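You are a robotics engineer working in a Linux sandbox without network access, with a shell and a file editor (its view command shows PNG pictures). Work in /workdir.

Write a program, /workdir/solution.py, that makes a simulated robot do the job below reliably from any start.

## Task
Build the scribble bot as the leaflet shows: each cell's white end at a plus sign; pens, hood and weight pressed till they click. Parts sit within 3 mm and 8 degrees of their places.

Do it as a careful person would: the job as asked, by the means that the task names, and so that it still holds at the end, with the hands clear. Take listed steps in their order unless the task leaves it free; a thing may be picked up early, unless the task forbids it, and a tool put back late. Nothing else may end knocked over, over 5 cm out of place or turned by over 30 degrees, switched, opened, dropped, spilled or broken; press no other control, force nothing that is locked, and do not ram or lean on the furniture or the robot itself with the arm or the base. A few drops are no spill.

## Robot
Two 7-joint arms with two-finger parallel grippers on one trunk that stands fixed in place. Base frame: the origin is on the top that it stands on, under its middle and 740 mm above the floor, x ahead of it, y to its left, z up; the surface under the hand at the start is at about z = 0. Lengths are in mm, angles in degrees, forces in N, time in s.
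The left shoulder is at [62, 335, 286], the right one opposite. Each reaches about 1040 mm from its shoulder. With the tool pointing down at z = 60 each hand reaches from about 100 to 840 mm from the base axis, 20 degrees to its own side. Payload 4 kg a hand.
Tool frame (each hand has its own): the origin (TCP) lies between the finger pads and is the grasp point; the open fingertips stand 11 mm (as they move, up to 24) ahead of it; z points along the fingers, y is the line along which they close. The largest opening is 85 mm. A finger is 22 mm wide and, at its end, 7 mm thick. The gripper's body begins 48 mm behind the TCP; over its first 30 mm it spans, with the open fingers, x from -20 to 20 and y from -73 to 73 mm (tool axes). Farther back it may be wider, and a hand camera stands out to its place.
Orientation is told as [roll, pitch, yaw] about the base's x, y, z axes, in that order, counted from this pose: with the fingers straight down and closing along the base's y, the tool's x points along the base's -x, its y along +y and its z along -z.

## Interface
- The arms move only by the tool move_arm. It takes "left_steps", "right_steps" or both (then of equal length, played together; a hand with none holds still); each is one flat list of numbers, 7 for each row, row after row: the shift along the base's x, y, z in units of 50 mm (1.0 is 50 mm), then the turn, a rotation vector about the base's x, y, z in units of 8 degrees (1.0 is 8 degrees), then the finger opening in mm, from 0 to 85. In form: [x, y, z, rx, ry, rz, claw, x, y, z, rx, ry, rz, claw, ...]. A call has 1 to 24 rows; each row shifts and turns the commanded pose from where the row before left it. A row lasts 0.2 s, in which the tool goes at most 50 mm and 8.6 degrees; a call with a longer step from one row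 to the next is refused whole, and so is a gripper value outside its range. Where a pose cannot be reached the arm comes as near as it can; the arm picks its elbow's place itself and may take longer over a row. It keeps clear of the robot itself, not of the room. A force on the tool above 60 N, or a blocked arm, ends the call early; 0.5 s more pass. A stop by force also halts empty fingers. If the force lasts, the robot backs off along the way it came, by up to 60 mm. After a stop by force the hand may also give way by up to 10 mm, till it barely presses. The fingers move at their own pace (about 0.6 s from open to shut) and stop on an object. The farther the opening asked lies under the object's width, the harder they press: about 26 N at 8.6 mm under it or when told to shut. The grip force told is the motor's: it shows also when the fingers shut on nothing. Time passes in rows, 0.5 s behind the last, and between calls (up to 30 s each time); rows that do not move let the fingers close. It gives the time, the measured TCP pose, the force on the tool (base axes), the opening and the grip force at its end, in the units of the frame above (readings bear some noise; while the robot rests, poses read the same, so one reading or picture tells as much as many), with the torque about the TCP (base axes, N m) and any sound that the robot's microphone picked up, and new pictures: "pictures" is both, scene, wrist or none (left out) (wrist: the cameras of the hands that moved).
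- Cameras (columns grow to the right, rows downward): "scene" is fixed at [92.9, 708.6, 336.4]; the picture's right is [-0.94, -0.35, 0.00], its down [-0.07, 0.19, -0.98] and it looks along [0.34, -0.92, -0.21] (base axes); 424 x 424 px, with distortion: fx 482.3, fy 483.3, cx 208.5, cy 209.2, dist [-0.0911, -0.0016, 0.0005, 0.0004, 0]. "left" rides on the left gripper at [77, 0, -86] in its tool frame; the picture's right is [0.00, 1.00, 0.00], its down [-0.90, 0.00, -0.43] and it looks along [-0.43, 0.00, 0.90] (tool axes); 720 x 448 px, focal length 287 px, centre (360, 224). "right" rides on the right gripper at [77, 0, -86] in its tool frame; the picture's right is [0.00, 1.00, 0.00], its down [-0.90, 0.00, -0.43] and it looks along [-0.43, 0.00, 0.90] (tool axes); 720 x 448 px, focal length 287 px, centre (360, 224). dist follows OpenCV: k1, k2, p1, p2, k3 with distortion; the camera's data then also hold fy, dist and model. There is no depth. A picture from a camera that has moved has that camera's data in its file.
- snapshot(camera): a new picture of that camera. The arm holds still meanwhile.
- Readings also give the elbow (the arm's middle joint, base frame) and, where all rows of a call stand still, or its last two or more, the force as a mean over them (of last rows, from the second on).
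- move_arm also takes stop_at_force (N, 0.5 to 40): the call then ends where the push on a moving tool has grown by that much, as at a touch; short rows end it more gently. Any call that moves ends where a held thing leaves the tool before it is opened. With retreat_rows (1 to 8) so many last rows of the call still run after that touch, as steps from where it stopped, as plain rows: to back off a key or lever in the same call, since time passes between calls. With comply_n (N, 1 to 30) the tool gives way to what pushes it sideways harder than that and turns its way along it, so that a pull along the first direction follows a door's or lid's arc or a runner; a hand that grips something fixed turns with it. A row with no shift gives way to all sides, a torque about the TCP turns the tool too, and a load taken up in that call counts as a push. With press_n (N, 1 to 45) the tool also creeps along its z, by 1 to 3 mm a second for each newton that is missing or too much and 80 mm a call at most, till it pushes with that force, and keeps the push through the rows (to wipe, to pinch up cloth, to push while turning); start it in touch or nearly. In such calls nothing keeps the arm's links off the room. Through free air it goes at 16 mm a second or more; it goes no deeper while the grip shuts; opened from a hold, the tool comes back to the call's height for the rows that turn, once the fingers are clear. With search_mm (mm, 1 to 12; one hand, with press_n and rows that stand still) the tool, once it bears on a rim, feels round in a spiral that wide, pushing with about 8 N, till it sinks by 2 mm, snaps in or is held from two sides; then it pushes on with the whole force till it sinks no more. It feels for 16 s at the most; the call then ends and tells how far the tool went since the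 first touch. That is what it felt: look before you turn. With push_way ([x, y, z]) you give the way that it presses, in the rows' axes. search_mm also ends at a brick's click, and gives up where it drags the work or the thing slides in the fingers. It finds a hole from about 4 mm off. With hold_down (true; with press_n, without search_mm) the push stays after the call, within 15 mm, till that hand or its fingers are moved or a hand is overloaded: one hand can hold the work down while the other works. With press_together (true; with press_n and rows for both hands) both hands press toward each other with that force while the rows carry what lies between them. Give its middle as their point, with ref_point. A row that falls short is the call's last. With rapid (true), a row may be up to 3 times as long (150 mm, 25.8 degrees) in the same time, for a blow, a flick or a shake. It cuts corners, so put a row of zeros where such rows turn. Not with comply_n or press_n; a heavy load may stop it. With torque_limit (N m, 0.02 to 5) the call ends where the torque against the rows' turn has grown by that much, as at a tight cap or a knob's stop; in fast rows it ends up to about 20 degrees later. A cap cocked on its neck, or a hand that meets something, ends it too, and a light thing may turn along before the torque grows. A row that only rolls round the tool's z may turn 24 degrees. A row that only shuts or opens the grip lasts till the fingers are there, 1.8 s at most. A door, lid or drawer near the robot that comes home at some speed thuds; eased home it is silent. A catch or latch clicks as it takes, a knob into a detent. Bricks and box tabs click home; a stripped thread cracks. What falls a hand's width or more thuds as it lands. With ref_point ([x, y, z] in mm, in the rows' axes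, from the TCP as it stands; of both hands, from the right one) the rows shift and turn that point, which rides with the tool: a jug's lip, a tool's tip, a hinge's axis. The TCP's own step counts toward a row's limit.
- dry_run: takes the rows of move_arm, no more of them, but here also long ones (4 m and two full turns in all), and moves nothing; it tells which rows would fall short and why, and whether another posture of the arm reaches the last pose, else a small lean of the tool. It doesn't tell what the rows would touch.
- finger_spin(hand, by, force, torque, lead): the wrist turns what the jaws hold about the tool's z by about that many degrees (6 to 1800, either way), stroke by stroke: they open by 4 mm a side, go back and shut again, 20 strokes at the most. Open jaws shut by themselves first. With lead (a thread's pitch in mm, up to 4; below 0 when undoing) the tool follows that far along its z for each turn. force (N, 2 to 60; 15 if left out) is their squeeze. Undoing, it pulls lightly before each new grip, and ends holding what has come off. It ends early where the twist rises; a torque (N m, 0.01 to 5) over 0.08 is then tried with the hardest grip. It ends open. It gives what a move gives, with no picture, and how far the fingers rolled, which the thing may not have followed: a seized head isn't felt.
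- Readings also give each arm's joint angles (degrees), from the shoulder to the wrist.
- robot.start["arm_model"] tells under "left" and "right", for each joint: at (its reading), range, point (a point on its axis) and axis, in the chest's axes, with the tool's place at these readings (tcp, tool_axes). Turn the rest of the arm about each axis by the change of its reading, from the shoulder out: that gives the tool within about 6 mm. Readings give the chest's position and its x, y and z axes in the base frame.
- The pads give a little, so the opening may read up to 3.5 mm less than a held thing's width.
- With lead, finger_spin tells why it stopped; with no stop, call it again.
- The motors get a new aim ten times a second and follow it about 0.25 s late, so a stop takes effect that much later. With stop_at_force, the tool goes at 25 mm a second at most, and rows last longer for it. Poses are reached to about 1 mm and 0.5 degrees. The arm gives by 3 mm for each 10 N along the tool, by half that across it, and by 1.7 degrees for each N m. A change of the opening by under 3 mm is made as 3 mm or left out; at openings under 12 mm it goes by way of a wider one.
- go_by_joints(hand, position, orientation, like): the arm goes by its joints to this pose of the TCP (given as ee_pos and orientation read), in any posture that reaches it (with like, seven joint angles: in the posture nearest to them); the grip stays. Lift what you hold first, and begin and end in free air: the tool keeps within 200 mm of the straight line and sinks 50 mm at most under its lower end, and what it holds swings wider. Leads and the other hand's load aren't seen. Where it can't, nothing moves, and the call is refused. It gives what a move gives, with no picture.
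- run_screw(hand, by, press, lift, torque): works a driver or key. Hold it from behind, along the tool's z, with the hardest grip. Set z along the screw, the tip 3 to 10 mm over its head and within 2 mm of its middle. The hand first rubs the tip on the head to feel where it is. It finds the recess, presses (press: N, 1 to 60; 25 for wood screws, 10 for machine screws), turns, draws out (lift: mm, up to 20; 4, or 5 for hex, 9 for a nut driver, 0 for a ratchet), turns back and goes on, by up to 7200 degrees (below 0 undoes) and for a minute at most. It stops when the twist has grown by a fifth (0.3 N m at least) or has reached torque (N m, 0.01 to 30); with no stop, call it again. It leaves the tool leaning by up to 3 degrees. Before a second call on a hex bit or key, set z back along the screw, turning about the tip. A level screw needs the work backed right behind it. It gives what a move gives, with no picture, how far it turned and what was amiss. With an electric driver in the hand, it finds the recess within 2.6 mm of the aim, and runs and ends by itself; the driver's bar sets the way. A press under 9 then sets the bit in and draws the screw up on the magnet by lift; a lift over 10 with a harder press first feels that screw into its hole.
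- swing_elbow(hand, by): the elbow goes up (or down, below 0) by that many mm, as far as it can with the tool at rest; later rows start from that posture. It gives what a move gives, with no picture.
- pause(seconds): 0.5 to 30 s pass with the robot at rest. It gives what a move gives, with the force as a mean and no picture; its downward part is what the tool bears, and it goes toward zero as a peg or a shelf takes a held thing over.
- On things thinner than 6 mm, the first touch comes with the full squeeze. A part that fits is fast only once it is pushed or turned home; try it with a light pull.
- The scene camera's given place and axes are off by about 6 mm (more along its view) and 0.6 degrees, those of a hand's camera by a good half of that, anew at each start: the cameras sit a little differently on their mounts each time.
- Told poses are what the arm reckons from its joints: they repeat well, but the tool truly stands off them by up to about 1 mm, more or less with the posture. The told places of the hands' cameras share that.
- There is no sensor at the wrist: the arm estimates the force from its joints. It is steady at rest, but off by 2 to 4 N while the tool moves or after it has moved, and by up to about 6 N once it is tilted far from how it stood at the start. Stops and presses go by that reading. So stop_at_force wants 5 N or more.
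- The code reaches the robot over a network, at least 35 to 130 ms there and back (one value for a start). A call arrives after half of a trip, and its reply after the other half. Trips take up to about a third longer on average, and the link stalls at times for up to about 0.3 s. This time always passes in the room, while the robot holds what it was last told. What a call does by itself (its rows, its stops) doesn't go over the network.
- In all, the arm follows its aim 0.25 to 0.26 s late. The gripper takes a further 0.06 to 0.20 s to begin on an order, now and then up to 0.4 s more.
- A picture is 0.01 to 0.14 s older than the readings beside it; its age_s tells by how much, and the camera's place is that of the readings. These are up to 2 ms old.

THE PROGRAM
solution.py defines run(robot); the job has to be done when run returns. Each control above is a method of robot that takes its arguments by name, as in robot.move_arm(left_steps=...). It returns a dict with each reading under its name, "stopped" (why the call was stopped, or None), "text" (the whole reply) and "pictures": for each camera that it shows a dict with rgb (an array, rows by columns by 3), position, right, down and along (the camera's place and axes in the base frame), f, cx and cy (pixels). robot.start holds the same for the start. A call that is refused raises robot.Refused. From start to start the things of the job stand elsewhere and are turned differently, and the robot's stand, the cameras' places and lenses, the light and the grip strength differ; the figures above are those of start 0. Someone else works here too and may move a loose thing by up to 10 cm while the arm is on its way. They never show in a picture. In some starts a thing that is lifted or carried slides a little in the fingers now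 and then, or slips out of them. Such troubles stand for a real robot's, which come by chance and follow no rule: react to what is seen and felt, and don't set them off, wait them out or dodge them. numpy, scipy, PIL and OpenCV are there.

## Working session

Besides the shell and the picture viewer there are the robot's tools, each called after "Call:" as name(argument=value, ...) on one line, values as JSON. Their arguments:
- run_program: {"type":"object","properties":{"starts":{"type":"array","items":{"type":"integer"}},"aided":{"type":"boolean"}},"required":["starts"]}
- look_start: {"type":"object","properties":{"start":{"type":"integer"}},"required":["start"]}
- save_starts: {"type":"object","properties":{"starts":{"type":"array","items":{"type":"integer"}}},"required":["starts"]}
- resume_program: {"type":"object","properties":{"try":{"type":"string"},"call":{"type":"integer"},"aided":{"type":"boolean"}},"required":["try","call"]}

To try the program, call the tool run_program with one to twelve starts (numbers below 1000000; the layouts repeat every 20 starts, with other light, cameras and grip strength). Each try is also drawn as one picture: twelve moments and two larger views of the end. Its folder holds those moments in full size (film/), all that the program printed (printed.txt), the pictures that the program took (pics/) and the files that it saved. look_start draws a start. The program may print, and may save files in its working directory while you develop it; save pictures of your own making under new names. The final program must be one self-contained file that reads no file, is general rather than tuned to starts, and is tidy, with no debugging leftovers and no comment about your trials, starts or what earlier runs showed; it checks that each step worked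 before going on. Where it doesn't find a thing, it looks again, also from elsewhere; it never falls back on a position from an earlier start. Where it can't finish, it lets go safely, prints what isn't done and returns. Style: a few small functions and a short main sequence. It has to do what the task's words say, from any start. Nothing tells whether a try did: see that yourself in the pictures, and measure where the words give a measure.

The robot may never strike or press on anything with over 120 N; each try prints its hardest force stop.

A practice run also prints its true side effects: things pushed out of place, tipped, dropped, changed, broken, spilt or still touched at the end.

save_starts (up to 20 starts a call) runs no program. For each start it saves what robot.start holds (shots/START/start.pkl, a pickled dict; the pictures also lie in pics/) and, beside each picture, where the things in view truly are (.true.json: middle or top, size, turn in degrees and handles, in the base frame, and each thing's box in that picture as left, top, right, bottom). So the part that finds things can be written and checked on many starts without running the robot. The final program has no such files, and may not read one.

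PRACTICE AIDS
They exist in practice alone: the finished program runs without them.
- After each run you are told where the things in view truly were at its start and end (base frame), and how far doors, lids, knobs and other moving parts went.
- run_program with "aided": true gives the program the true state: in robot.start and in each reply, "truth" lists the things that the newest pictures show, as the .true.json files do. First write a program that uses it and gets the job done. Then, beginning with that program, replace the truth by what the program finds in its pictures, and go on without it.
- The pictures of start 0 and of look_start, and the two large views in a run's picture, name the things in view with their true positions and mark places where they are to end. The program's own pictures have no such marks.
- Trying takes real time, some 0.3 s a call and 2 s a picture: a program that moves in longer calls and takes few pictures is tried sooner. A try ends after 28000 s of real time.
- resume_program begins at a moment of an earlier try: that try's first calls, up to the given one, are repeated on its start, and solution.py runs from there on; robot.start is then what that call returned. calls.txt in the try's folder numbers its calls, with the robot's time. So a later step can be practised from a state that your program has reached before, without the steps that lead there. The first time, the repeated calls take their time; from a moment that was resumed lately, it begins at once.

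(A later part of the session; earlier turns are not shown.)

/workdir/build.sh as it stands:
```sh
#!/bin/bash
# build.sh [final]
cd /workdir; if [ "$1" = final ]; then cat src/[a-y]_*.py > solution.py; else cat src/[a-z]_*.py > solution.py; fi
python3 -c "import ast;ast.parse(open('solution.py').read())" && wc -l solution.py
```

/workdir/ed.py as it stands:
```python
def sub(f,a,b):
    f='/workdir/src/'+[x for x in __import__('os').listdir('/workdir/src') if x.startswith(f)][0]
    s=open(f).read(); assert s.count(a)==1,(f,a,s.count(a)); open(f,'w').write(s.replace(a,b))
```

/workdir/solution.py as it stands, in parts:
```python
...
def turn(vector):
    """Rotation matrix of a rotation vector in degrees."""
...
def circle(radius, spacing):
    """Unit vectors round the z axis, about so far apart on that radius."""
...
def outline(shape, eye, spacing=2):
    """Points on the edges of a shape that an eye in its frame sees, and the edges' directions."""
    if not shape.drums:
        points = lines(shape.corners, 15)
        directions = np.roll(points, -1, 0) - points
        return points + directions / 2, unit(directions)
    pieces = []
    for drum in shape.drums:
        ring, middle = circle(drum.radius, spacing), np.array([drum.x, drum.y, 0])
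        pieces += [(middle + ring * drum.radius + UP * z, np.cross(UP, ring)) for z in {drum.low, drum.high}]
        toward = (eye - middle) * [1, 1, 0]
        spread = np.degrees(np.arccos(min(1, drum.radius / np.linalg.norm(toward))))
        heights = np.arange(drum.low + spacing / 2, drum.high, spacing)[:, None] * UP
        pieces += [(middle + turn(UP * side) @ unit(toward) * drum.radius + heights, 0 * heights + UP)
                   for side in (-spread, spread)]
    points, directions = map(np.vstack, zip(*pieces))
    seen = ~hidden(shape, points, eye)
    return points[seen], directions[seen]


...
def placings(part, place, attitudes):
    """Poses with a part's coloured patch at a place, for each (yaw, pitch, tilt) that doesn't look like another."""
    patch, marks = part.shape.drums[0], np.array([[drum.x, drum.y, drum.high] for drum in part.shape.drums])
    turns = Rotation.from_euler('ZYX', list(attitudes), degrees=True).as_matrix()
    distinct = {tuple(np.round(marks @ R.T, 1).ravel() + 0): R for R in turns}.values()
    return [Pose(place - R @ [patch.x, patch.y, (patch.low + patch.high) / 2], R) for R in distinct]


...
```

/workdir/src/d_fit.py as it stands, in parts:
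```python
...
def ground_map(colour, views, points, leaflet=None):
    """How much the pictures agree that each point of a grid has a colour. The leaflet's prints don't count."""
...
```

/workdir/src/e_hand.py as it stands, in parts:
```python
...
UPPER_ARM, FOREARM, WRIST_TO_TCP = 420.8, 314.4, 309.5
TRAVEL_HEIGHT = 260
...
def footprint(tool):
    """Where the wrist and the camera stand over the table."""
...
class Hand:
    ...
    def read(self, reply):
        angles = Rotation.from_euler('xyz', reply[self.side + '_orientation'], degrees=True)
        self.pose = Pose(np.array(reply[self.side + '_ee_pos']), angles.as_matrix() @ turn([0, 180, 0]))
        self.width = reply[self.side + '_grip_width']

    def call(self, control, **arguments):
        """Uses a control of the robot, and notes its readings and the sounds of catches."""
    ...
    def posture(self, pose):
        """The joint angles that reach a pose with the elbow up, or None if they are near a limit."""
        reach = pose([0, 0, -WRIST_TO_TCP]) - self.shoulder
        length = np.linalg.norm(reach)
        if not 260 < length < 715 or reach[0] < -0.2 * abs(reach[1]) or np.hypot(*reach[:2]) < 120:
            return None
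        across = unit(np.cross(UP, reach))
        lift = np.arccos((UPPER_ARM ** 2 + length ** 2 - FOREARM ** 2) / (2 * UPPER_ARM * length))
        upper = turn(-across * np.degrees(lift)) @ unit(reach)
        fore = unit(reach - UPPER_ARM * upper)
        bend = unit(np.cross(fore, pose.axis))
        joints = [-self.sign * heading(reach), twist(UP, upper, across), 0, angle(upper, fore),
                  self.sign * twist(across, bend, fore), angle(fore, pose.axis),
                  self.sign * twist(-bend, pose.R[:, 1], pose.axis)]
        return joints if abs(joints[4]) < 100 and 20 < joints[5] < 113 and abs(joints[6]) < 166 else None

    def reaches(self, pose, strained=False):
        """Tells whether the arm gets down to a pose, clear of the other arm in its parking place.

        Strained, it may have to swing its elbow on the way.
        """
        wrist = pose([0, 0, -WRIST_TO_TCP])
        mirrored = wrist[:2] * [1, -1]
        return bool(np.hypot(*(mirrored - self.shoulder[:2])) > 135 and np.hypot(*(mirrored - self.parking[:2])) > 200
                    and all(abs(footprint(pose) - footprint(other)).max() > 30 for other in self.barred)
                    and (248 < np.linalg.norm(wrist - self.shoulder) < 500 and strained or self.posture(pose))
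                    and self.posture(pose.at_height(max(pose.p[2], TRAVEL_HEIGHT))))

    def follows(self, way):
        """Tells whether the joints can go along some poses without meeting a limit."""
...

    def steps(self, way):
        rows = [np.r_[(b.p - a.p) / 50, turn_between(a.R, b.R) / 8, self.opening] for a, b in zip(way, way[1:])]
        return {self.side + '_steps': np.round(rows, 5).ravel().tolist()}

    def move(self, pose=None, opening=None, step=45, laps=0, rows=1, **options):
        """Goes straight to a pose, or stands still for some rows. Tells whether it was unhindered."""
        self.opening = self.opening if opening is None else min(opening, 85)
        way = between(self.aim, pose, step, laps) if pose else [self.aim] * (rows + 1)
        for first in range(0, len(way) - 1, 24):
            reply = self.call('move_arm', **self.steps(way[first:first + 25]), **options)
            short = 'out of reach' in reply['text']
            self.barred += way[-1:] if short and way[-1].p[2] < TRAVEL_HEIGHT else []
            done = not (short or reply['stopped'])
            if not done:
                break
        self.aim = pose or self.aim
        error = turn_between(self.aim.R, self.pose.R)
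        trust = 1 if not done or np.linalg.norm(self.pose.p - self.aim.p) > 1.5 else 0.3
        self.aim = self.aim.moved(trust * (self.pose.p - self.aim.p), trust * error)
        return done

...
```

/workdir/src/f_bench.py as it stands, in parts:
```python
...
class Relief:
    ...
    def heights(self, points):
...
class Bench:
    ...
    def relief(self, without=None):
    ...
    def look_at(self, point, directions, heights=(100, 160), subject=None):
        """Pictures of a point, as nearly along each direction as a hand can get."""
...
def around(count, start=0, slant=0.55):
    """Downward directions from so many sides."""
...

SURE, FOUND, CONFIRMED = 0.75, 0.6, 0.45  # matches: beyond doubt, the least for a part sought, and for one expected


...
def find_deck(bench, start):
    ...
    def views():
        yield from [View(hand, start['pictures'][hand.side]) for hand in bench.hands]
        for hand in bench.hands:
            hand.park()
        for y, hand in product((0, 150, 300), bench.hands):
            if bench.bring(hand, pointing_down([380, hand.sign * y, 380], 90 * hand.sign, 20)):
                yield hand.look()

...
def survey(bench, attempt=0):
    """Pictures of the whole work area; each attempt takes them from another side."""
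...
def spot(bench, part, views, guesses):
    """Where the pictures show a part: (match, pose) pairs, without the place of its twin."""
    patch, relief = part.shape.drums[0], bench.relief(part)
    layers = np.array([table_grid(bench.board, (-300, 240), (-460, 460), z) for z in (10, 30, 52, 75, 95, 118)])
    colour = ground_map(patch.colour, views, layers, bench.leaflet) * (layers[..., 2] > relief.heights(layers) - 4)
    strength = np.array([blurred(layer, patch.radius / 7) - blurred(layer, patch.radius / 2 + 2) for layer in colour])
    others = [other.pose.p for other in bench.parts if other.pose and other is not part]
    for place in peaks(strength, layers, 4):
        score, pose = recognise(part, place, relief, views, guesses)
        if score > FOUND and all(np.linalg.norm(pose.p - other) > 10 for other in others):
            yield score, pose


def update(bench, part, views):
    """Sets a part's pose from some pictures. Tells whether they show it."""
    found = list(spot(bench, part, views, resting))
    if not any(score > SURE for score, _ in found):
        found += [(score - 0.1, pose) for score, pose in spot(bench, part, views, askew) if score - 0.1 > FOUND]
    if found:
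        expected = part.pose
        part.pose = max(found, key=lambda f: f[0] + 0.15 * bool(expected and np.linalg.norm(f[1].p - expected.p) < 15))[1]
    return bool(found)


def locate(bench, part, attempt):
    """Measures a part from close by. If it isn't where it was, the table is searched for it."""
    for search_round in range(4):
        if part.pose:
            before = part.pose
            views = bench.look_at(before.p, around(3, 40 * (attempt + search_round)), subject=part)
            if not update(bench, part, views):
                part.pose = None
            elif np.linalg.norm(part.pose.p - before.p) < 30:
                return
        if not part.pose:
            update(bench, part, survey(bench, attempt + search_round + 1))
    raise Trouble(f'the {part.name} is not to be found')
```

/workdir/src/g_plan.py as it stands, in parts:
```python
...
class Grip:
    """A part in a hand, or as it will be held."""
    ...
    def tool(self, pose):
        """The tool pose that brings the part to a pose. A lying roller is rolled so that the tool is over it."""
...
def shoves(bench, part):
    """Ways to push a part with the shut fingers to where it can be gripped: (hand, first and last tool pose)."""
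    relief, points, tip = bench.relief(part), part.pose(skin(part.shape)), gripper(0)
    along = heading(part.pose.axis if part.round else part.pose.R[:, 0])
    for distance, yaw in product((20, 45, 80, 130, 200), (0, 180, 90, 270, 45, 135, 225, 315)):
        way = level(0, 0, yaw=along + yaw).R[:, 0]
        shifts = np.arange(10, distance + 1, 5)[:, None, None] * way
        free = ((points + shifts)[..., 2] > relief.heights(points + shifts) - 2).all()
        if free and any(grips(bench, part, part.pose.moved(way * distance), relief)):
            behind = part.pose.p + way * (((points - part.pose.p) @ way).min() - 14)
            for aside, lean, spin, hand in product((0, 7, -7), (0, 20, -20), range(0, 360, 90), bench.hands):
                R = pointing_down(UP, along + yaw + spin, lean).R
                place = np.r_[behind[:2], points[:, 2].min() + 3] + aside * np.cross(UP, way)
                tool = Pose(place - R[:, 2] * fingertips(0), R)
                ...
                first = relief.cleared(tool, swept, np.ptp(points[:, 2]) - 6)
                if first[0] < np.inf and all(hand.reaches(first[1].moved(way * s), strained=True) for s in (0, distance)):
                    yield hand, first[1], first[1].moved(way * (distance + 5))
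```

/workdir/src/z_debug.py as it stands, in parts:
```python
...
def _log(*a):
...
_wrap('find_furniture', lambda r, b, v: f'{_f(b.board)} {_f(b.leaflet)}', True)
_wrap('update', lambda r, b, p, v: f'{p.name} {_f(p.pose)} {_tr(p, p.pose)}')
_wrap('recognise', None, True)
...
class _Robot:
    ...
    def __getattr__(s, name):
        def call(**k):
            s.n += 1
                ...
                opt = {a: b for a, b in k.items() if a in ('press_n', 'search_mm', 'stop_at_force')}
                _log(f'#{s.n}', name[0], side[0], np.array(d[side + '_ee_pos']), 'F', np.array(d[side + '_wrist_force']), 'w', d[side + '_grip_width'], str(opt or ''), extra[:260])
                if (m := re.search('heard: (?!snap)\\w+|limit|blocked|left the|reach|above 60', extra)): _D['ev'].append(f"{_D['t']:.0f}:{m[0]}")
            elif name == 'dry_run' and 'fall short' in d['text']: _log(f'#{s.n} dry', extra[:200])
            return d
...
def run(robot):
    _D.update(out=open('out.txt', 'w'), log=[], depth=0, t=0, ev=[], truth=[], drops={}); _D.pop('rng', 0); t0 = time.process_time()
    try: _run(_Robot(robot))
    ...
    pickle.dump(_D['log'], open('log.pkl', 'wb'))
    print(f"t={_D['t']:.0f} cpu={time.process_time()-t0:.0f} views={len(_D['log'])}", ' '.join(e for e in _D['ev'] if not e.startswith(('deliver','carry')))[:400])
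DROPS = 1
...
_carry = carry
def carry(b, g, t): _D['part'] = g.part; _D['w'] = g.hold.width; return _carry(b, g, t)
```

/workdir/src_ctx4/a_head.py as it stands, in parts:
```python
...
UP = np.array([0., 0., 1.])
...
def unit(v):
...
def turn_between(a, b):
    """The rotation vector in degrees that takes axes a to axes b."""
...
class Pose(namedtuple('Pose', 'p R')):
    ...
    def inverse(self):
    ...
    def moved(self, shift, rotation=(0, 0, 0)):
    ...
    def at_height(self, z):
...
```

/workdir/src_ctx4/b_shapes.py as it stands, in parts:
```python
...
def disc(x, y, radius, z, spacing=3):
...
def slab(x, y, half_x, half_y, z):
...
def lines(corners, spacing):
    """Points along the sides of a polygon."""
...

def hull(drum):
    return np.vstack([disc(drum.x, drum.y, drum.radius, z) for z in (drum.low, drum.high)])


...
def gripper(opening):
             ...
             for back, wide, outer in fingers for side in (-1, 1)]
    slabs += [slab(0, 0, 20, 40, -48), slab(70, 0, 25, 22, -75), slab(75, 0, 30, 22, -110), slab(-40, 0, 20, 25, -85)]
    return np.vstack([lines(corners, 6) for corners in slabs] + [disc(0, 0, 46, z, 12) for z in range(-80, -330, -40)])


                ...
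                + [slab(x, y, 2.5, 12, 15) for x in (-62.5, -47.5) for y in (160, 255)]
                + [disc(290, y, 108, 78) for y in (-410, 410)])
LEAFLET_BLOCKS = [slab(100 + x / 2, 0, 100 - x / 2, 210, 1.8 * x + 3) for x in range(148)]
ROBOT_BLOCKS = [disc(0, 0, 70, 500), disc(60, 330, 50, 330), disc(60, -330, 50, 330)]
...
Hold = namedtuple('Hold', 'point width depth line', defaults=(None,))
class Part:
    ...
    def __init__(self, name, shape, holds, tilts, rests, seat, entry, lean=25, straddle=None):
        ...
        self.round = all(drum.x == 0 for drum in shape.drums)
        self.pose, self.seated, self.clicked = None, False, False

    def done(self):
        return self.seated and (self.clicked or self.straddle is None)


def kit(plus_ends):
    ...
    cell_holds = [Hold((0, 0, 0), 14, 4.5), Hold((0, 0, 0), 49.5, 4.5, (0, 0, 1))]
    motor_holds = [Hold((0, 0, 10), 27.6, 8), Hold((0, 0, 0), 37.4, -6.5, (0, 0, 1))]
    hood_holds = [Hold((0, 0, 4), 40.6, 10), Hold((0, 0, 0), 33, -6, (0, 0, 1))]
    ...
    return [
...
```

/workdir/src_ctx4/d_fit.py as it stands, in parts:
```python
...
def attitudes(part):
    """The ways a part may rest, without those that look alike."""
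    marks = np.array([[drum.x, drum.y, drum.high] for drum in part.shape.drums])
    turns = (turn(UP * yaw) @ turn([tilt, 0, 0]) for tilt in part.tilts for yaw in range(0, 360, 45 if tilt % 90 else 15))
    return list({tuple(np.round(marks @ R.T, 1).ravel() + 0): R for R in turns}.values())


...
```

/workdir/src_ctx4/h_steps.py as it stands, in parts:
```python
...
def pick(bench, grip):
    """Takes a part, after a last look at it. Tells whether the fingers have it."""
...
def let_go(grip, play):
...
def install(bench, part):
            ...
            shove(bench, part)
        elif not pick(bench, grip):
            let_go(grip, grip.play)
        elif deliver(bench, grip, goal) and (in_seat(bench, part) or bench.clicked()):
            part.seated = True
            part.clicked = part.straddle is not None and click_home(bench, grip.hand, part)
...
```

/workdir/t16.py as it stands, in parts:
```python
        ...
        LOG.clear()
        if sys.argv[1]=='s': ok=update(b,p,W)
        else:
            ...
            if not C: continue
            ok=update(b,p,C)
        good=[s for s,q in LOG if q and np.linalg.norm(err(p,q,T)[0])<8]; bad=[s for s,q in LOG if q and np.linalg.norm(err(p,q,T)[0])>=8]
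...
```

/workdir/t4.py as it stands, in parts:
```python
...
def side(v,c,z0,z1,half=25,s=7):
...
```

```bash
cd /workdir && python3 - <<'E'
from ed import sub
# reach rules
sub('e','''        if not 260 < length < 715 or''','''        if not 250 < length < 715 or''')
sub('e','''        return joints if abs(joints[4]) < 100 and 20 < joints[5] < 113 and abs(joints[6]) < 166 else None
''','''        bent = abs(joints[4]) < 100 and joints[5] > 20 or abs(joints[4]) < 12 and joints[5] > 5
        return joints if bent and joints[5] < 113 and abs(joints[6]) < 166 else None
''')
s=open('src/e_hand.py').read()
a=s.index('    def reaches(self'); b=s.index('    def steps(self')
s=s[:a]+'''    def follows(self, way, roll=7):
        """Tells whether the joints can go along some poses. Asked to roll its forearm fast, the arm swings its elbow."""
        postures = [self.posture(pose) for pose in way]
        return all(postures) and (abs(np.diff(postures, axis=0)) < [45, 45, 45, 45, roll, 90, 90]).all()

    def reaches(self, pose):
        """Tells whether the arm gets down to a pose, clear of the other arm in its parking place."""
        mirrored = pose([0, 0, -WRIST_TO_TCP])[:2] * [1, -1]
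        return (np.hypot(*(mirrored - self.shoulder[:2])) > 135 and np.hypot(*(mirrored - self.parking[:2])) > 200
                and all(abs(footprint(pose) - footprint(other)).max() > 30 for other in self.barred)
                and self.follows([pose, pose.at_height(max(pose.p[2], TRAVEL_HEIGHT))], 35))

    def tuck_elbow(self):
        """Raises the elbow again if it has swung out to the side."""
        across = unit(np.cross(UP, self.pose([0, 0, -WRIST_TO_TCP]) - self.shoulder))
        if self.sign * (self.elbow - self.shoulder) @ across > 70:
            self.call('swing_elbow', hand=self.side, by=150)

'''+s[b:]
open('src/e_hand.py','w').write(s)
sub('e','''        self.width = reply[self.side + '_grip_width']
''','''        self.width, self.elbow = reply[self.side + '_grip_width'], np.array(reply[self.side + '_elbow'])
''')
sub('e','''        for first in range(0, len(way) - 1, 24):
            reply = self.call('move_arm', **self.steps(way[first:first + 25]), **options)
''','''        count = 24 if options else 5
        for first in range(0, len(way) - 1, count):
            if len(way) > 3 and not options:
                self.tuck_elbow()
            reply = self.call('move_arm', **self.steps(way[first:first + count + 1]), **options)
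''')
sub('g','''                for hand in bench.hands:
                    if tool and hand.reaches(tool, strained=True):
                        effort = bench.effort(hand, tool.p) / 2 + 60 * (not hand.posture(tool))
                        yield cost + effort, Grip(hand, part, hold, tool.inverse() @ pose, play)
''','''                for hand in bench.hands:
                    if tool and part.missed(tool) < 2 and hand.reaches(tool):
                        effort = bench.effort(hand, tool.p) / 2 + 70 * part.missed(tool)
                        yield cost + effort, Grip(hand, part, hold, tool.inverse() @ pose, play)
''')
sub('g','''all(hand.reaches(first[1].moved(way * s), strained=True) for s in (0, distance)):''','''all(hand.reaches(first[1].moved(way * s)) for s in (0, distance)):''')
sub('b','''        self.pose, self.seated, self.clicked = None, False, False
''','''        self.pose, self.seated, self.clicked = None, False, False
        self.misses = []  # tool poses in which the fingers failed to take it

    def missed(self, tool):
        return sum(np.linalg.norm(np.r_[(tool.p - miss.p) * 2, turn_between(miss.R, tool.R)]) < 40 for miss in self.misses)
''')
sub('h','''        elif not pick(bench, grip):
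            let_go(grip, grip.play)
''','''        elif not pick(bench, grip):
            part.misses.append(part.pose @ grip.held.inverse())
            let_go(grip, grip.play)
''')
# gripper model
sub('b','''    slabs += [slab(0, 0, 20, 40, -48), slab(70, 0, 25, 22, -75), slab(75, 0, 30, 22, -110), slab(-40, 0, 20, 25, -85)]
    return np.vstack([lines(corners, 6) for corners in slabs] + [disc(0, 0, 46, z, 12) for z in range(-80, -330, -40)])
''','''    boxes = [cloud((-20, -40, -80), (20, 40, -48)), cloud((45, -22, -110), (95, 22, -75)),
             cloud((95, -22, -110), (105, 22, -100)), cloud((-60, -25, -110), (-20, 25, -85))]
    wrist = [disc(0, 0, 46, z, 12) for z in (*range(-80, -200, -15), *range(-200, -330, -40))]
    return np.vstack([lines(corners, 6) for corners in slabs] + boxes + wrist)
''')
sub('b','''def hull(drum):''','''def cloud(low, high):
    """Points throughout a box."""
    return np.array(list(product(*(np.linspace(a, b, (b - a) // 12 + 2) for a, b in zip(low, high)))))


def hull(drum):''')
sub('b','''                + [disc(290, y, 108, 78) for y in (-410, 410)])
''','''                + [disc(290, y, 108, 78) for y in (-410, 410)]  # the shirts
                + [slab(0, -650, 600, 110, 1000), slab(490, 0, 100, 900, 1000)])  # the walls, with room for an elbow
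''')
sub('b','Hold((0, 0, 0), 37.4, -6.5, (0, 0, 1))]','Hold((0, 0, -2.8), 41, -6.5, (0, 0, 1))]')
sub('g','< 3.5\n','< 4.5\n')
# finding
sub('f','''    colour = ground_map(patch.colour, views, layers, bench.leaflet) * (layers[..., 2] > relief.heights(layers) - 4)
''','''    ground = relief.heights(layers[0])
    borne = (layers[..., 2] > ground - 4) & (layers[..., 2] < cv2.dilate(ground, np.ones((15, 15))) + 55)
    colour = ground_map(patch.colour, views, layers, bench.leaflet) * borne
''')
s=open('src/f_bench.py').read()
a=s.index('        if score > FOUND and all('); b=s.index('def locate(')
s=s[:a]+'''        if pose and all(np.linalg.norm(pose.p - other) > 10 for other in others):
            yield score, pose


def update(bench, part, views, least):
    """Sets a part's pose from some pictures. Tells whether they show it. Where it is expected, less will do."""
    found = list(spot(bench, part, views, resting))
    if not any(score > SURE for score, _ in found):
        found += [(score - 0.1, pose) for score, pose in spot(bench, part, views, askew)]
    found = [(score + 0.1 * bool(part.pose and np.linalg.norm(pose.p - part.pose.p) < 15), pose) for score, pose in found]
    score, pose = max(found, key=itemgetter(0), default=(0, None))
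    part.pose = pose if score > least else None
    return score > least


'''+s[b:]
open('src/f_bench.py','w').write(s)
sub('f','''    for search_round in range(4):
        if part.pose:
            before = part.pose
            views = bench.look_at(before.p, around(3, 40 * (attempt + search_round)), subject=part)
            if not update(bench, part, views):
                part.pose = None
            elif np.linalg.norm(part.pose.p - before.p) < 30:
                return
        if not part.pose:
            update(bench, part, survey(bench, attempt + search_round + 1))
''','''    for again in range(attempt, attempt + 7):
        if part.pose:
            place = part.pose.p
            views = bench.look_at(place, around(3, 40 * again), subject=part)
            if update(bench, part, views, FOUND) and np.linalg.norm(part.pose.p - place) < 30:
                return
        else:
            update(bench, part, survey(bench, again), LIKELY)
''')
sub('f','''SURE, FOUND, CONFIRMED = 0.75, 0.6, 0.45  # matches: beyond doubt, the least for a part sought, and for one expected
''','''# Matches: beyond doubt, enough to go by, worth a closer look, and enough for a part that is where it should be.
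SURE, FOUND, LIKELY, CONFIRMED = 0.75, 0.6, 0.5, 0.45
''')
sub('h','''        update(bench, part, views)
''','''        update(bench, part, views, FOUND)
''')
sub('z',"lambda r, b, p, v: f'{p.name} {_f(p.pose)}","lambda r, b, p, v, least: f'{p.name} {_f(p.pose)}")
sub('z',"""'w', d[side + '_grip_width'], str(opt or ''), extra[:260])""","""'w', d[side + '_grip_width'], str(opt or ''), extra[:260])
                if side == 'right' and 'bench' in _D and _D['bench']: _D['wall'] = min(_D.get('wall', 999), d['right_elbow'][1] - _D['bench'].board.p[1] + 636)""")
sub('z',"""            elif name == 'dry_run' and""","""            elif name == 'swing_elbow': _D['ev'].append(f"sw{side[0]}"); _log('swing', d[side + '_elbow'])
            elif name == 'dry_run' and""")
sub('z',"limit|blocked|left the|reach|above 60","limit|blocked|leant|left the|reach|above 60")
sub('z',"views={len(_D['log'])}\"","views={len(_D['log'])} wall={_D.pop('wall', 0):.0f}\"")
sub('z',"_D.update(out=open","_D.update(bench=None, out=open")
sub('z',"def carry(b, g, t): _D['part']","def carry(b, g, t): _D['bench'] = b; _D['part']")
E
sed -i 's/update(b,p,W)/update(b,p,W,.5)/; s/update(b,p,C)/update(b,p,C,.6)/' t29.py t16.py
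python3 t29.py 019_start13 1020 1081 2 | cut -c1-150;  python3 t29.py 019_start13 1082 1142 2| cut -c1-150; python3 t29.py 019_start13 1143 1214 2| cut -c1-150; cat t12.py t26.py | head -50
```

```text
['080rsur', '081rsur', '082rsur', '083rsur', '084lsur', '085lsur', '086lsur', '087lsur']
resting [493.74  19.3   29.99] 0.57 (array([494.56,  19.93,  13.8 ]), array([-0.01,  1.  , -0.  ])) 0.5
resting [ 121.46 -352.42  118.01] 0.19 (array([ 109.86, -355.41,   23.31]), array([ 0.4 , -0.25,  0.88])) 0.3
resting [121.95 299.58 118.  ] 0.15 (array([108.4 , 300.48,  23.2 ]), array([ 0.38, -0.4 ,  0.84])) 0.3
resting [ 121.49 -312.42  118.01] 0.17 (array([ 105.05, -312.54,   23.17]), array([0.53, 0.03, 0.85])) 0.3
askew [493.74  19.3   29.99] 0.57 (array([500.26,  12.86,  32.06]), array([-0.19, -0.22, -0.96])) 1.7
askew [ 121.46 -352.42  118.01] 0.4 (array([ 116.13, -359.51,  116.95]), array([0.7 , 0.02, 0.71])) 1.3
askew [121.95 299.58 118.  ] 0.53 (array([111.73, 299.2 , 112.81]), array([-0.09, -1.  ,  0.  ])) 1.3
askew [ 121.49 -312.42  118.01] 0.46 (array([ 113.53, -309.96,  124.07]), array([ 0.47, -0.14,  0.87])) 1.3
True [([493.0, 24.0, 16.0], 89, 1.0)]
['088rsur', '089rsur', '090rsur', '091rsur', '092lsur', '093lsur', '094lsur', '095lsur']
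resting [  29.43 -388.35   75.02] 0.36 (array([  23.62, -391.62,   24.11]), array([0.29, 0.21, 0.93])) 0.3
resting [  93.52 -276.39   95.01] 0.28 (array([  81.62, -281.54,   23.62]), array([0.3 , 0.32, 0.9 ])) 0.3
resting [29.79 83.65 95.01] 0.11 (array([24.17, 78.39, 23.21]), array([-0.01,  0.55,  0.83])) 0.3
resting [  69.52 -268.38  118.01] 0.34 (array([  70.37, -282.23,   23.11]), array([0.33, 0.39, 0.86])) 0.3
askew [  29.43 -388.35   75.02] 0.47 (array([  23.73, -390.2 ,   71.  ]), array([-0.52, -0.36, -0.78])) 1.3
askew [  93.52 -276.39   95.01] 0.46 (array([  86.08, -273.3 ,   90.86]), array([-0.37,  0.91, -0.18])) 1.4
askew [29.79 83.65 95.01] 0.52 (array([33.03, 86.1 , 93.02]), array([-0.67, -0.45, -0.59])) 1.4
askew [  69.52 -268.38  118.01] 0.47 (array([  66.82, -273.78,  116.93]), array([-0.11, -0.09, -0.99])) 1.3
False [([493.0, 24.0, 16.0], 89, 1.0)]
['096rsur', '097rsur', '098rsur', '099rsur', '100lsur', '101lsur', '102lsur', '103lsur']
resting [  29.52 -268.35   75.01] 0.41 (array([  35.4 , -280.82,   23.73]), array([0.41, 0.06, 0.91])) 0.3
resting [ 85.93 267.61  95.  ] 0.34 (array([ 80.31, 281.01,  23.35]), array([ 0.01, -0.47,  0.88])) 0.3
resting [ 30.02 391.65  95.  ] 0.39 (array([ 26.14, 383.6 ,  13.8 ]), array([0.71, 0.71, 0.  ])) 0.3
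resting [ 58.02 391.63 118.  ] 0.26 (array([ 56.17, 377.32,  13.8 ]), array([0.95, 0.32, 0.  ])) 0.3
askew [  29.52 -268.35   75.01] 0.54 (array([  33.28, -259.67,   74.33]), array([ 0.93,  0.24, -0.28])) 1.3
askew [ 85.93 267.61  95.  ] 0.48 (array([ 84.9 , 265.95, 102.57]), array([-0.08,  0.27, -0.96])) 1.4
askew [ 30.02 391.65  95.  ] 0.33 (array([ 25.62, 387.96,  91.45]), array([ 0.46, -0.51,  0.72])) 1.3
askew [ 58.02 391.63 118.  ] 0.43 (array([ 64.19, 386.27, 113.2 ]), array([-0.97, -0.11,  0.21])) 1.3
False [([493.0, 24.0, 16.0], 89, 1.0)]
from ds import *
import json
def truths(s):
    T={}
    for c in ['left','right','scene']:
        for t in json.load(open(f'shots/{s}/pics/000_{c}.true.json'))['things']: T[t['name'],tuple(t['centre'])]=t
    return list(T.values())
def world(s):
    st=pickle.load(open(f'shots/{s}/start.pkl','rb')); b=Bench(types.SimpleNamespace(start=st)); T=truths(s)
    g=lambda k:[t for t in T if k in t['name']]
    B=g('project board')[0]['centre']; b.deck=b.board=level(B[0],B[1]); L=g('leaflet'); b.leaflet=level(B[0]+178,L[0]['centre'][1] if L else B[1])
    cells=g('cell')
    for p in b.parts:
        t=(cells.pop() if cells else None) if p.name=='cell' else (g({'motor':'shaker'}.get(p.name,p.name.replace('pen','felt')))+[None])[0]
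        if not t: continue
        c=np.array(t['centre']); yaw=t['yaw']
        if p.name=='cell': R=turn(UP*yaw)@turn([0,90,0])
        elif p.name=='weight': R=turn(UP*yaw)@turn([t['tilt'],0,0])
        else: R=turn(UP*yaw)@turn([0,t['tilt'],0])
        if p.name=='motor': c=c-4.4*R[:,2]
        p.pose=Pose(c,R)
    return b
def simulate(b,p):
    o=[]
    for k in range(5):
        g,goal=plan(b,p,k)
        if not g: o.append(f'NONE({len(list(grips(b,p,p.pose,b.relief(p))))})'); break
        pass; t=p.pose@g.held.inverse(); u=g.tool(goal.pose)
        o.append(f"{g.hand.side[0]}{g.hold.width:.0f}:{angle(t.axis,-UP):.0f}>{angle(u.axis,-UP):.0f}"+('' if goal.is_seat else f"B{goal.pose.p[2]-12-lowest(p.shape,goal.pose.R):.0f}"))
        b.busy=g.hand
        if goal.is_seat: p.pose=goal.pose; p.seated=True; break
        p.pose=goal.pose.at_height(12+lowest(p.shape,goal.pose.R))
    return ','.join(o)
if __name__=='__main__':
  for s in map(int,sys.argv[1:] or range(20)):
    b=world(s); t0=time.time()
    print(s,' '.join(f'{p.name[0]}[{simulate(b,p)}]' for p in b.parts if p.pose),'%.1fs'%(time.time()-t0))
# random resting places: which cannot be gripped?
from t12 import *
b=world(1); rng=np.random.default_rng(1); rel0=None
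for p in b.parts: p.pose=None
rel=b.relief(); img=np.dstack([np.clip(rel.plain*3,0,255).astype('u1')]*3)
for idx,col in ((0,(0,255,255)),(2,(255,128,0)),(3,(255,0,255)),(4,(0,255,0)),(7,(0,0,255))):
    p=b.parts[idx]; n=bad=sh=0
    while n<400:
        R=turn(UP*rng.uniform(0,360))@turn([rng.choice([t for t in p.tilts if t%90==0 and (t==90 or idx in(2,3,7))]),0,0])
        xy=[rng.uniform(100,580),rng.uniform(-420,420)]; g=float(rel.heights(np.array([[*xy,0]]))[0])
        if g not in (0,12): continue
        pose=Pose(np.r_[xy,g+lowest(p.shape,R)],R); pts=np.vstack([pose(hull(d)) for d in p.shape.drums]); h=rel.heights(pts)
        if (h>pts[:,2]+.5).any(): continue
```

```bash
cd /workdir && python3 - <<'E'
from ed import sub
sub('f','''    borne = (layers[..., 2] > ground - 4) & (layers[..., 2] < cv2.dilate(ground, np.ones((15, 15))) + 55)
''','''    props = cv2.dilate(ground * (ground < 125), np.ones((15, 15)))
    borne = (layers[..., 2] > ground - 4) & (layers[..., 2] < props + 55)
''')
E
for w in "1020 1081" "1082 1142" "1143 1214" "1215 1273"; do python3 t29.py 019_start13 $w 2 | grep -v -E "^askew|^\[" | cut -c1-120; done; (python3 t12.py 0 1 2 3 4 5 6 7 8 9 > o1.txt & python3 t12.py 10 11 12 13 14 15 16 17 18 19 > o2.txt; wait); cat o1.txt o2.txt
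```

```text
resting [493.74  19.3   29.99] 0.57 (array([494.56,  19.93,  13.8 ]), array([-0.01,  1.  , -0.  ])) 0.5
resting [ 565.55 -224.75   52.  ] 0.39 (array([ 570.48, -211.  ,   23.3 ]), array([ 0.31, -0.36,  0.88])) 0.3
resting [565.89 211.25  94.99] 0.44 (array([559.77, 197.39,  23.67]), array([-0.26,  0.34,  0.9 ])) 0.4
resting [ 93.93 275.6   52.  ] 0.3 (array([ 87.77, 289.3 ,  23.13]), array([ 0.5 , -0.15,  0.85])) 0.3
True [([493.0, 24.0, 16.0], 89, 1.0)]
resting [  29.43 -388.35   52.02] 0.35 (array([  18.6 , -394.79,   24.3 ]), array([ 0., -0.,  1.])) 0.3
resting [485.74  23.31  29.99] 0.55 (array([492.92,  19.29,  13.79]), array([-0.,  1.,  0.])) 0.5
resting [565.89 215.25  74.99] 0.49 (array([569.56, 205.06,  85.64]), array([0.49, 0.01, 0.87])) 0.5
resting [  89.51 -280.39   52.01] 0.36 (array([  76.55, -287.41,   23.63]), array([0.4 , 0.15, 0.9 ])) 0.3
True [([493.0, 24.0, 16.0], 89, 1.0)]
resting [  29.52 -268.35   52.01] 0.41 (array([  35.39, -280.83,   23.72]), array([0.42, 0.06, 0.91])) 0.3
resting [  29.54 -240.35   52.01] 0.4 (array([  16.59, -234.63,   23.82]), array([ 0.34, -0.21,  0.92])) 0.3
resting [ 30.04 419.65  30.  ] 0.41 (array([ 36.93, 429.77,  23.14]), array([ 0.38, -0.31,  0.87])) 0.3
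resting [ 46.03 399.64  52.  ] 0.28 (array([ 46.17, 410.71,  24.3 ]), array([-0., -0.,  1.])) 0.3
False [([493.0, 24.0, 16.0], 89, 1.0)]
resting [497.74  19.3   29.99] 0.64 (array([498.56,  15.84,  23.77]), array([0.28, 0.3 , 0.91])) 0.5
resting [565.89 215.25  74.99] 0.51 (array([577.41, 211.79,  86.02]), array([ 0.44, -0.04,  0.89])) 0.5
resting [ 565.56 -220.75   52.  ] 0.5 (array([ 566.36, -205.83,   13.8 ]), array([-0.98,  0.18,  0.  ])) 0.4
resting [489.76  43.3    9.99] 0.51 (array([496.43,  30.54,  24.03]), array([ 0.28, -0.25,  0.93])) 0.5
True [([493.0, 24.0, 16.0], 89, 1.0)]
0 c[l50:0>0B-0,r14:0>0] c[l14:0>0] m[r28:0>0] h[r41:0>0] g[l14:0>0] b[l14:0>0] r[l14:0>0] w[l14:0>0] 5.8s
1 c[l14:0>0] c[l14:0>0] m[l28:0>0] h[r41:0>0] g[l14:0>0] b[l14:0>0] r[l14:0>0] w[l14:0>0] 3.4s
2 c[r14:0>0] c[l50:15>0B-0,r14:0>0] m[r28:0>0] h[r41:0>0] g[l14:0>0] b[l14:0>0] r[l14:0>0] w[l14:0>0] 5.5s
3 c[l50:0>0B-0,l14:0>0] c[l14:0>0] m[l28:0>0] h[l41:0>0] g[l14:0>0] b[l14:0>0] r[l14:0>0] w[r14:0>0] 5.7s
4 c[r14:0>0] c[r14:0>0] m[r28:0>0] h[r41:0>0] g[l14:0>0] b[l14:0>0] r[l14:0>0] w[l32:0>0B0,r14:0>0] 11.2s
5 c[r14:0>0] c[r14:15>15B-0,r14:0>0] m[l28:0>0] h[r41:0>0] g[l14:0>0] b[l14:0>0] r[l14:0>0] w[l14:0>0] 5.6s
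6 c[r14:0>0] c[r14:15>15B-0,r14:0>0] m[l28:0>0] h[l41:0>0] g[l14:0>0] b[l14:0>0] r[l14:0>0] w[r14:0>0] 5.7s
7 c[r14:0>0] c[l14:15>15B-0,r14:0>0] m[r28:0>0] h[l41:0>0B-0,r41:45>45B0,r41:0>0] g[l14:0>0] b[l14:0>0] r[l14:0>0] w[l14:0>0] 12.2s
8 c[r14:0>0] c[r14:0>0] m[r28:0>0] h[r41:15>15] g[l14:0>0] b[l14:0>0] r[l14:0>0] w[l14:0>0] 3.2s
9 c[l14:0>0] c[r14:0>0] m[r28:0>0] h[r41:45>45B-0,r41:0>0] g[l14:0>0] b[l14:0>0] r[l14:0>0] w[r14:0>0] 6.3s
10 c[l14:0>0] c[l50:0>0B-0,r14:0>0] m[r28:0>0] h[r41:0>0] g[l14:0>0] b[l14:0>0] r[l14:0>0] w[l32:45>46B9,r14:0>0] 13.5s
11 c[l14:0>0] c[r14:0>0] m[r28:15>15B0,r28:45>45B0,r28:0>0] h[r41:0>0] g[l14:0>0] b[l14:0>0] r[l14:0>0] w[r14:0>0] 9.3s
12 c[l14:0>0] c[r14:0>0] m[r28:0>0] h[r41:0>0] g[l14:0>0] b[l14:0>0] r[l14:0>0] w[l14:0>0] 3.4s
13 c[r14:0>0] c[l14:0>0] m[l28:0>0] h[r41:15>15] g[l14:0>0] b[l14:0>0] r[l14:0>0] w[r14:0>0] 3.4s
14 c[r50:15>0B-0,r14:0>0] c[l50:15>0B-0,r14:0>0] m[r28:0>0] h[l41:15>15] g[l14:0>0] b[l14:0>0] r[l14:0>0] w[l32:15>15B0,r14:0>0] 15.7s
15 c[l14:0>0] c[r50:30>0B-0,r14:0>0] m[r28:0>0] h[r41:0>0] g[r14:0>0] b[l14:0>0] r[l14:0>0] w[r14:15>15] 5.6s
16 c[l50:30>0B-0,r14:0>0] c[r14:15>15B-0,r14:0>0] m[l28:0>0] h[r41:15>8] g[l14:0>0] b[l14:0>0] r[l14:0>0] w[l14:0>0] 7.5s
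17 c[r14:0>0] c[r14:0>0] m[r28:0>0] h[l41:0>0] g[l14:0>0] b[l14:0>0] r[l14:0>0] w[r32:0>1B0,r32:45>45B8,r14:0>0] 18.4s
18 c[l14:0>0] c[r14:0>0] m[r28:0>0] h[r41:0>0] g[l14:0>0] b[l14:0>0] r[l14:0>0] w[l14:0>0] 3.2s
19 c[l50:0>0B-0,l14:0>0] c[r14:0>0] m[r28:0>0] h[r41:0>0] g[l14:0>0] b[l14:0>0] r[l14:0>0] w[r14:0>0] 5.6s
```

```bash
cd /workdir && python3 - <<'E'
from ed import sub
sub('f','''        if pose and all(np.linalg.norm(pose.p - other) > 10 for other in others):
            yield score, pose
''','''        if pose and all(np.linalg.norm(pose.p - other) > 10 for other in others):
            if pose(middle(patch))[2] > relief.heights(pose(middle(patch))) - 6:
                yield score, pose
''')
sub('b','''def hull(drum):''','''def middle(drum):
    return np.array([drum.x, drum.y, (drum.low + drum.high) / 2])


def hull(drum):''')
sub('b','''        ring, middle = circle(drum.radius, spacing), np.array([drum.x, drum.y, 0])
        pieces += [(middle + ring * drum.radius + UP * z, np.cross(UP, ring)) for z in {drum.low, drum.high}]
        toward = (eye - middle) * [1, 1, 0]''','''        ring, foot = circle(drum.radius, spacing), np.array([drum.x, drum.y, 0])
        pieces += [(foot + ring * drum.radius + UP * z, np.cross(UP, ring)) for z in {drum.low, drum.high}]
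        toward = (eye - foot) * [1, 1, 0]''')
sub('b','(middle + turn(UP * side)','(foot + turn(UP * side)')
sub('d','''    patch, marks = part.shape.drums[0], np.array([[drum.x, drum.y, drum.high] for drum in part.shape.drums])
''','''    marks = np.array([[drum.x, drum.y, drum.high] for drum in part.shape.drums])
''')
sub('d','R @ [patch.x, patch.y, (patch.low + patch.high) / 2], R)','R @ middle(part.shape.drums[0]), R)')
E
python3 t29.py 019_start13 1215 1273 2 | tail -1; python3 t29.py 016_start8 1206 1232 4 | tail -1; ./build.sh; grep -n "^DROPS" solution.py
```

```text
True [([493.0, 24.0, 16.0], 89, 1.0)]
True [([376.0, 101.0, 38.0], 55, -105.0)]
1301 solution.py
1287:DROPS = 1
```

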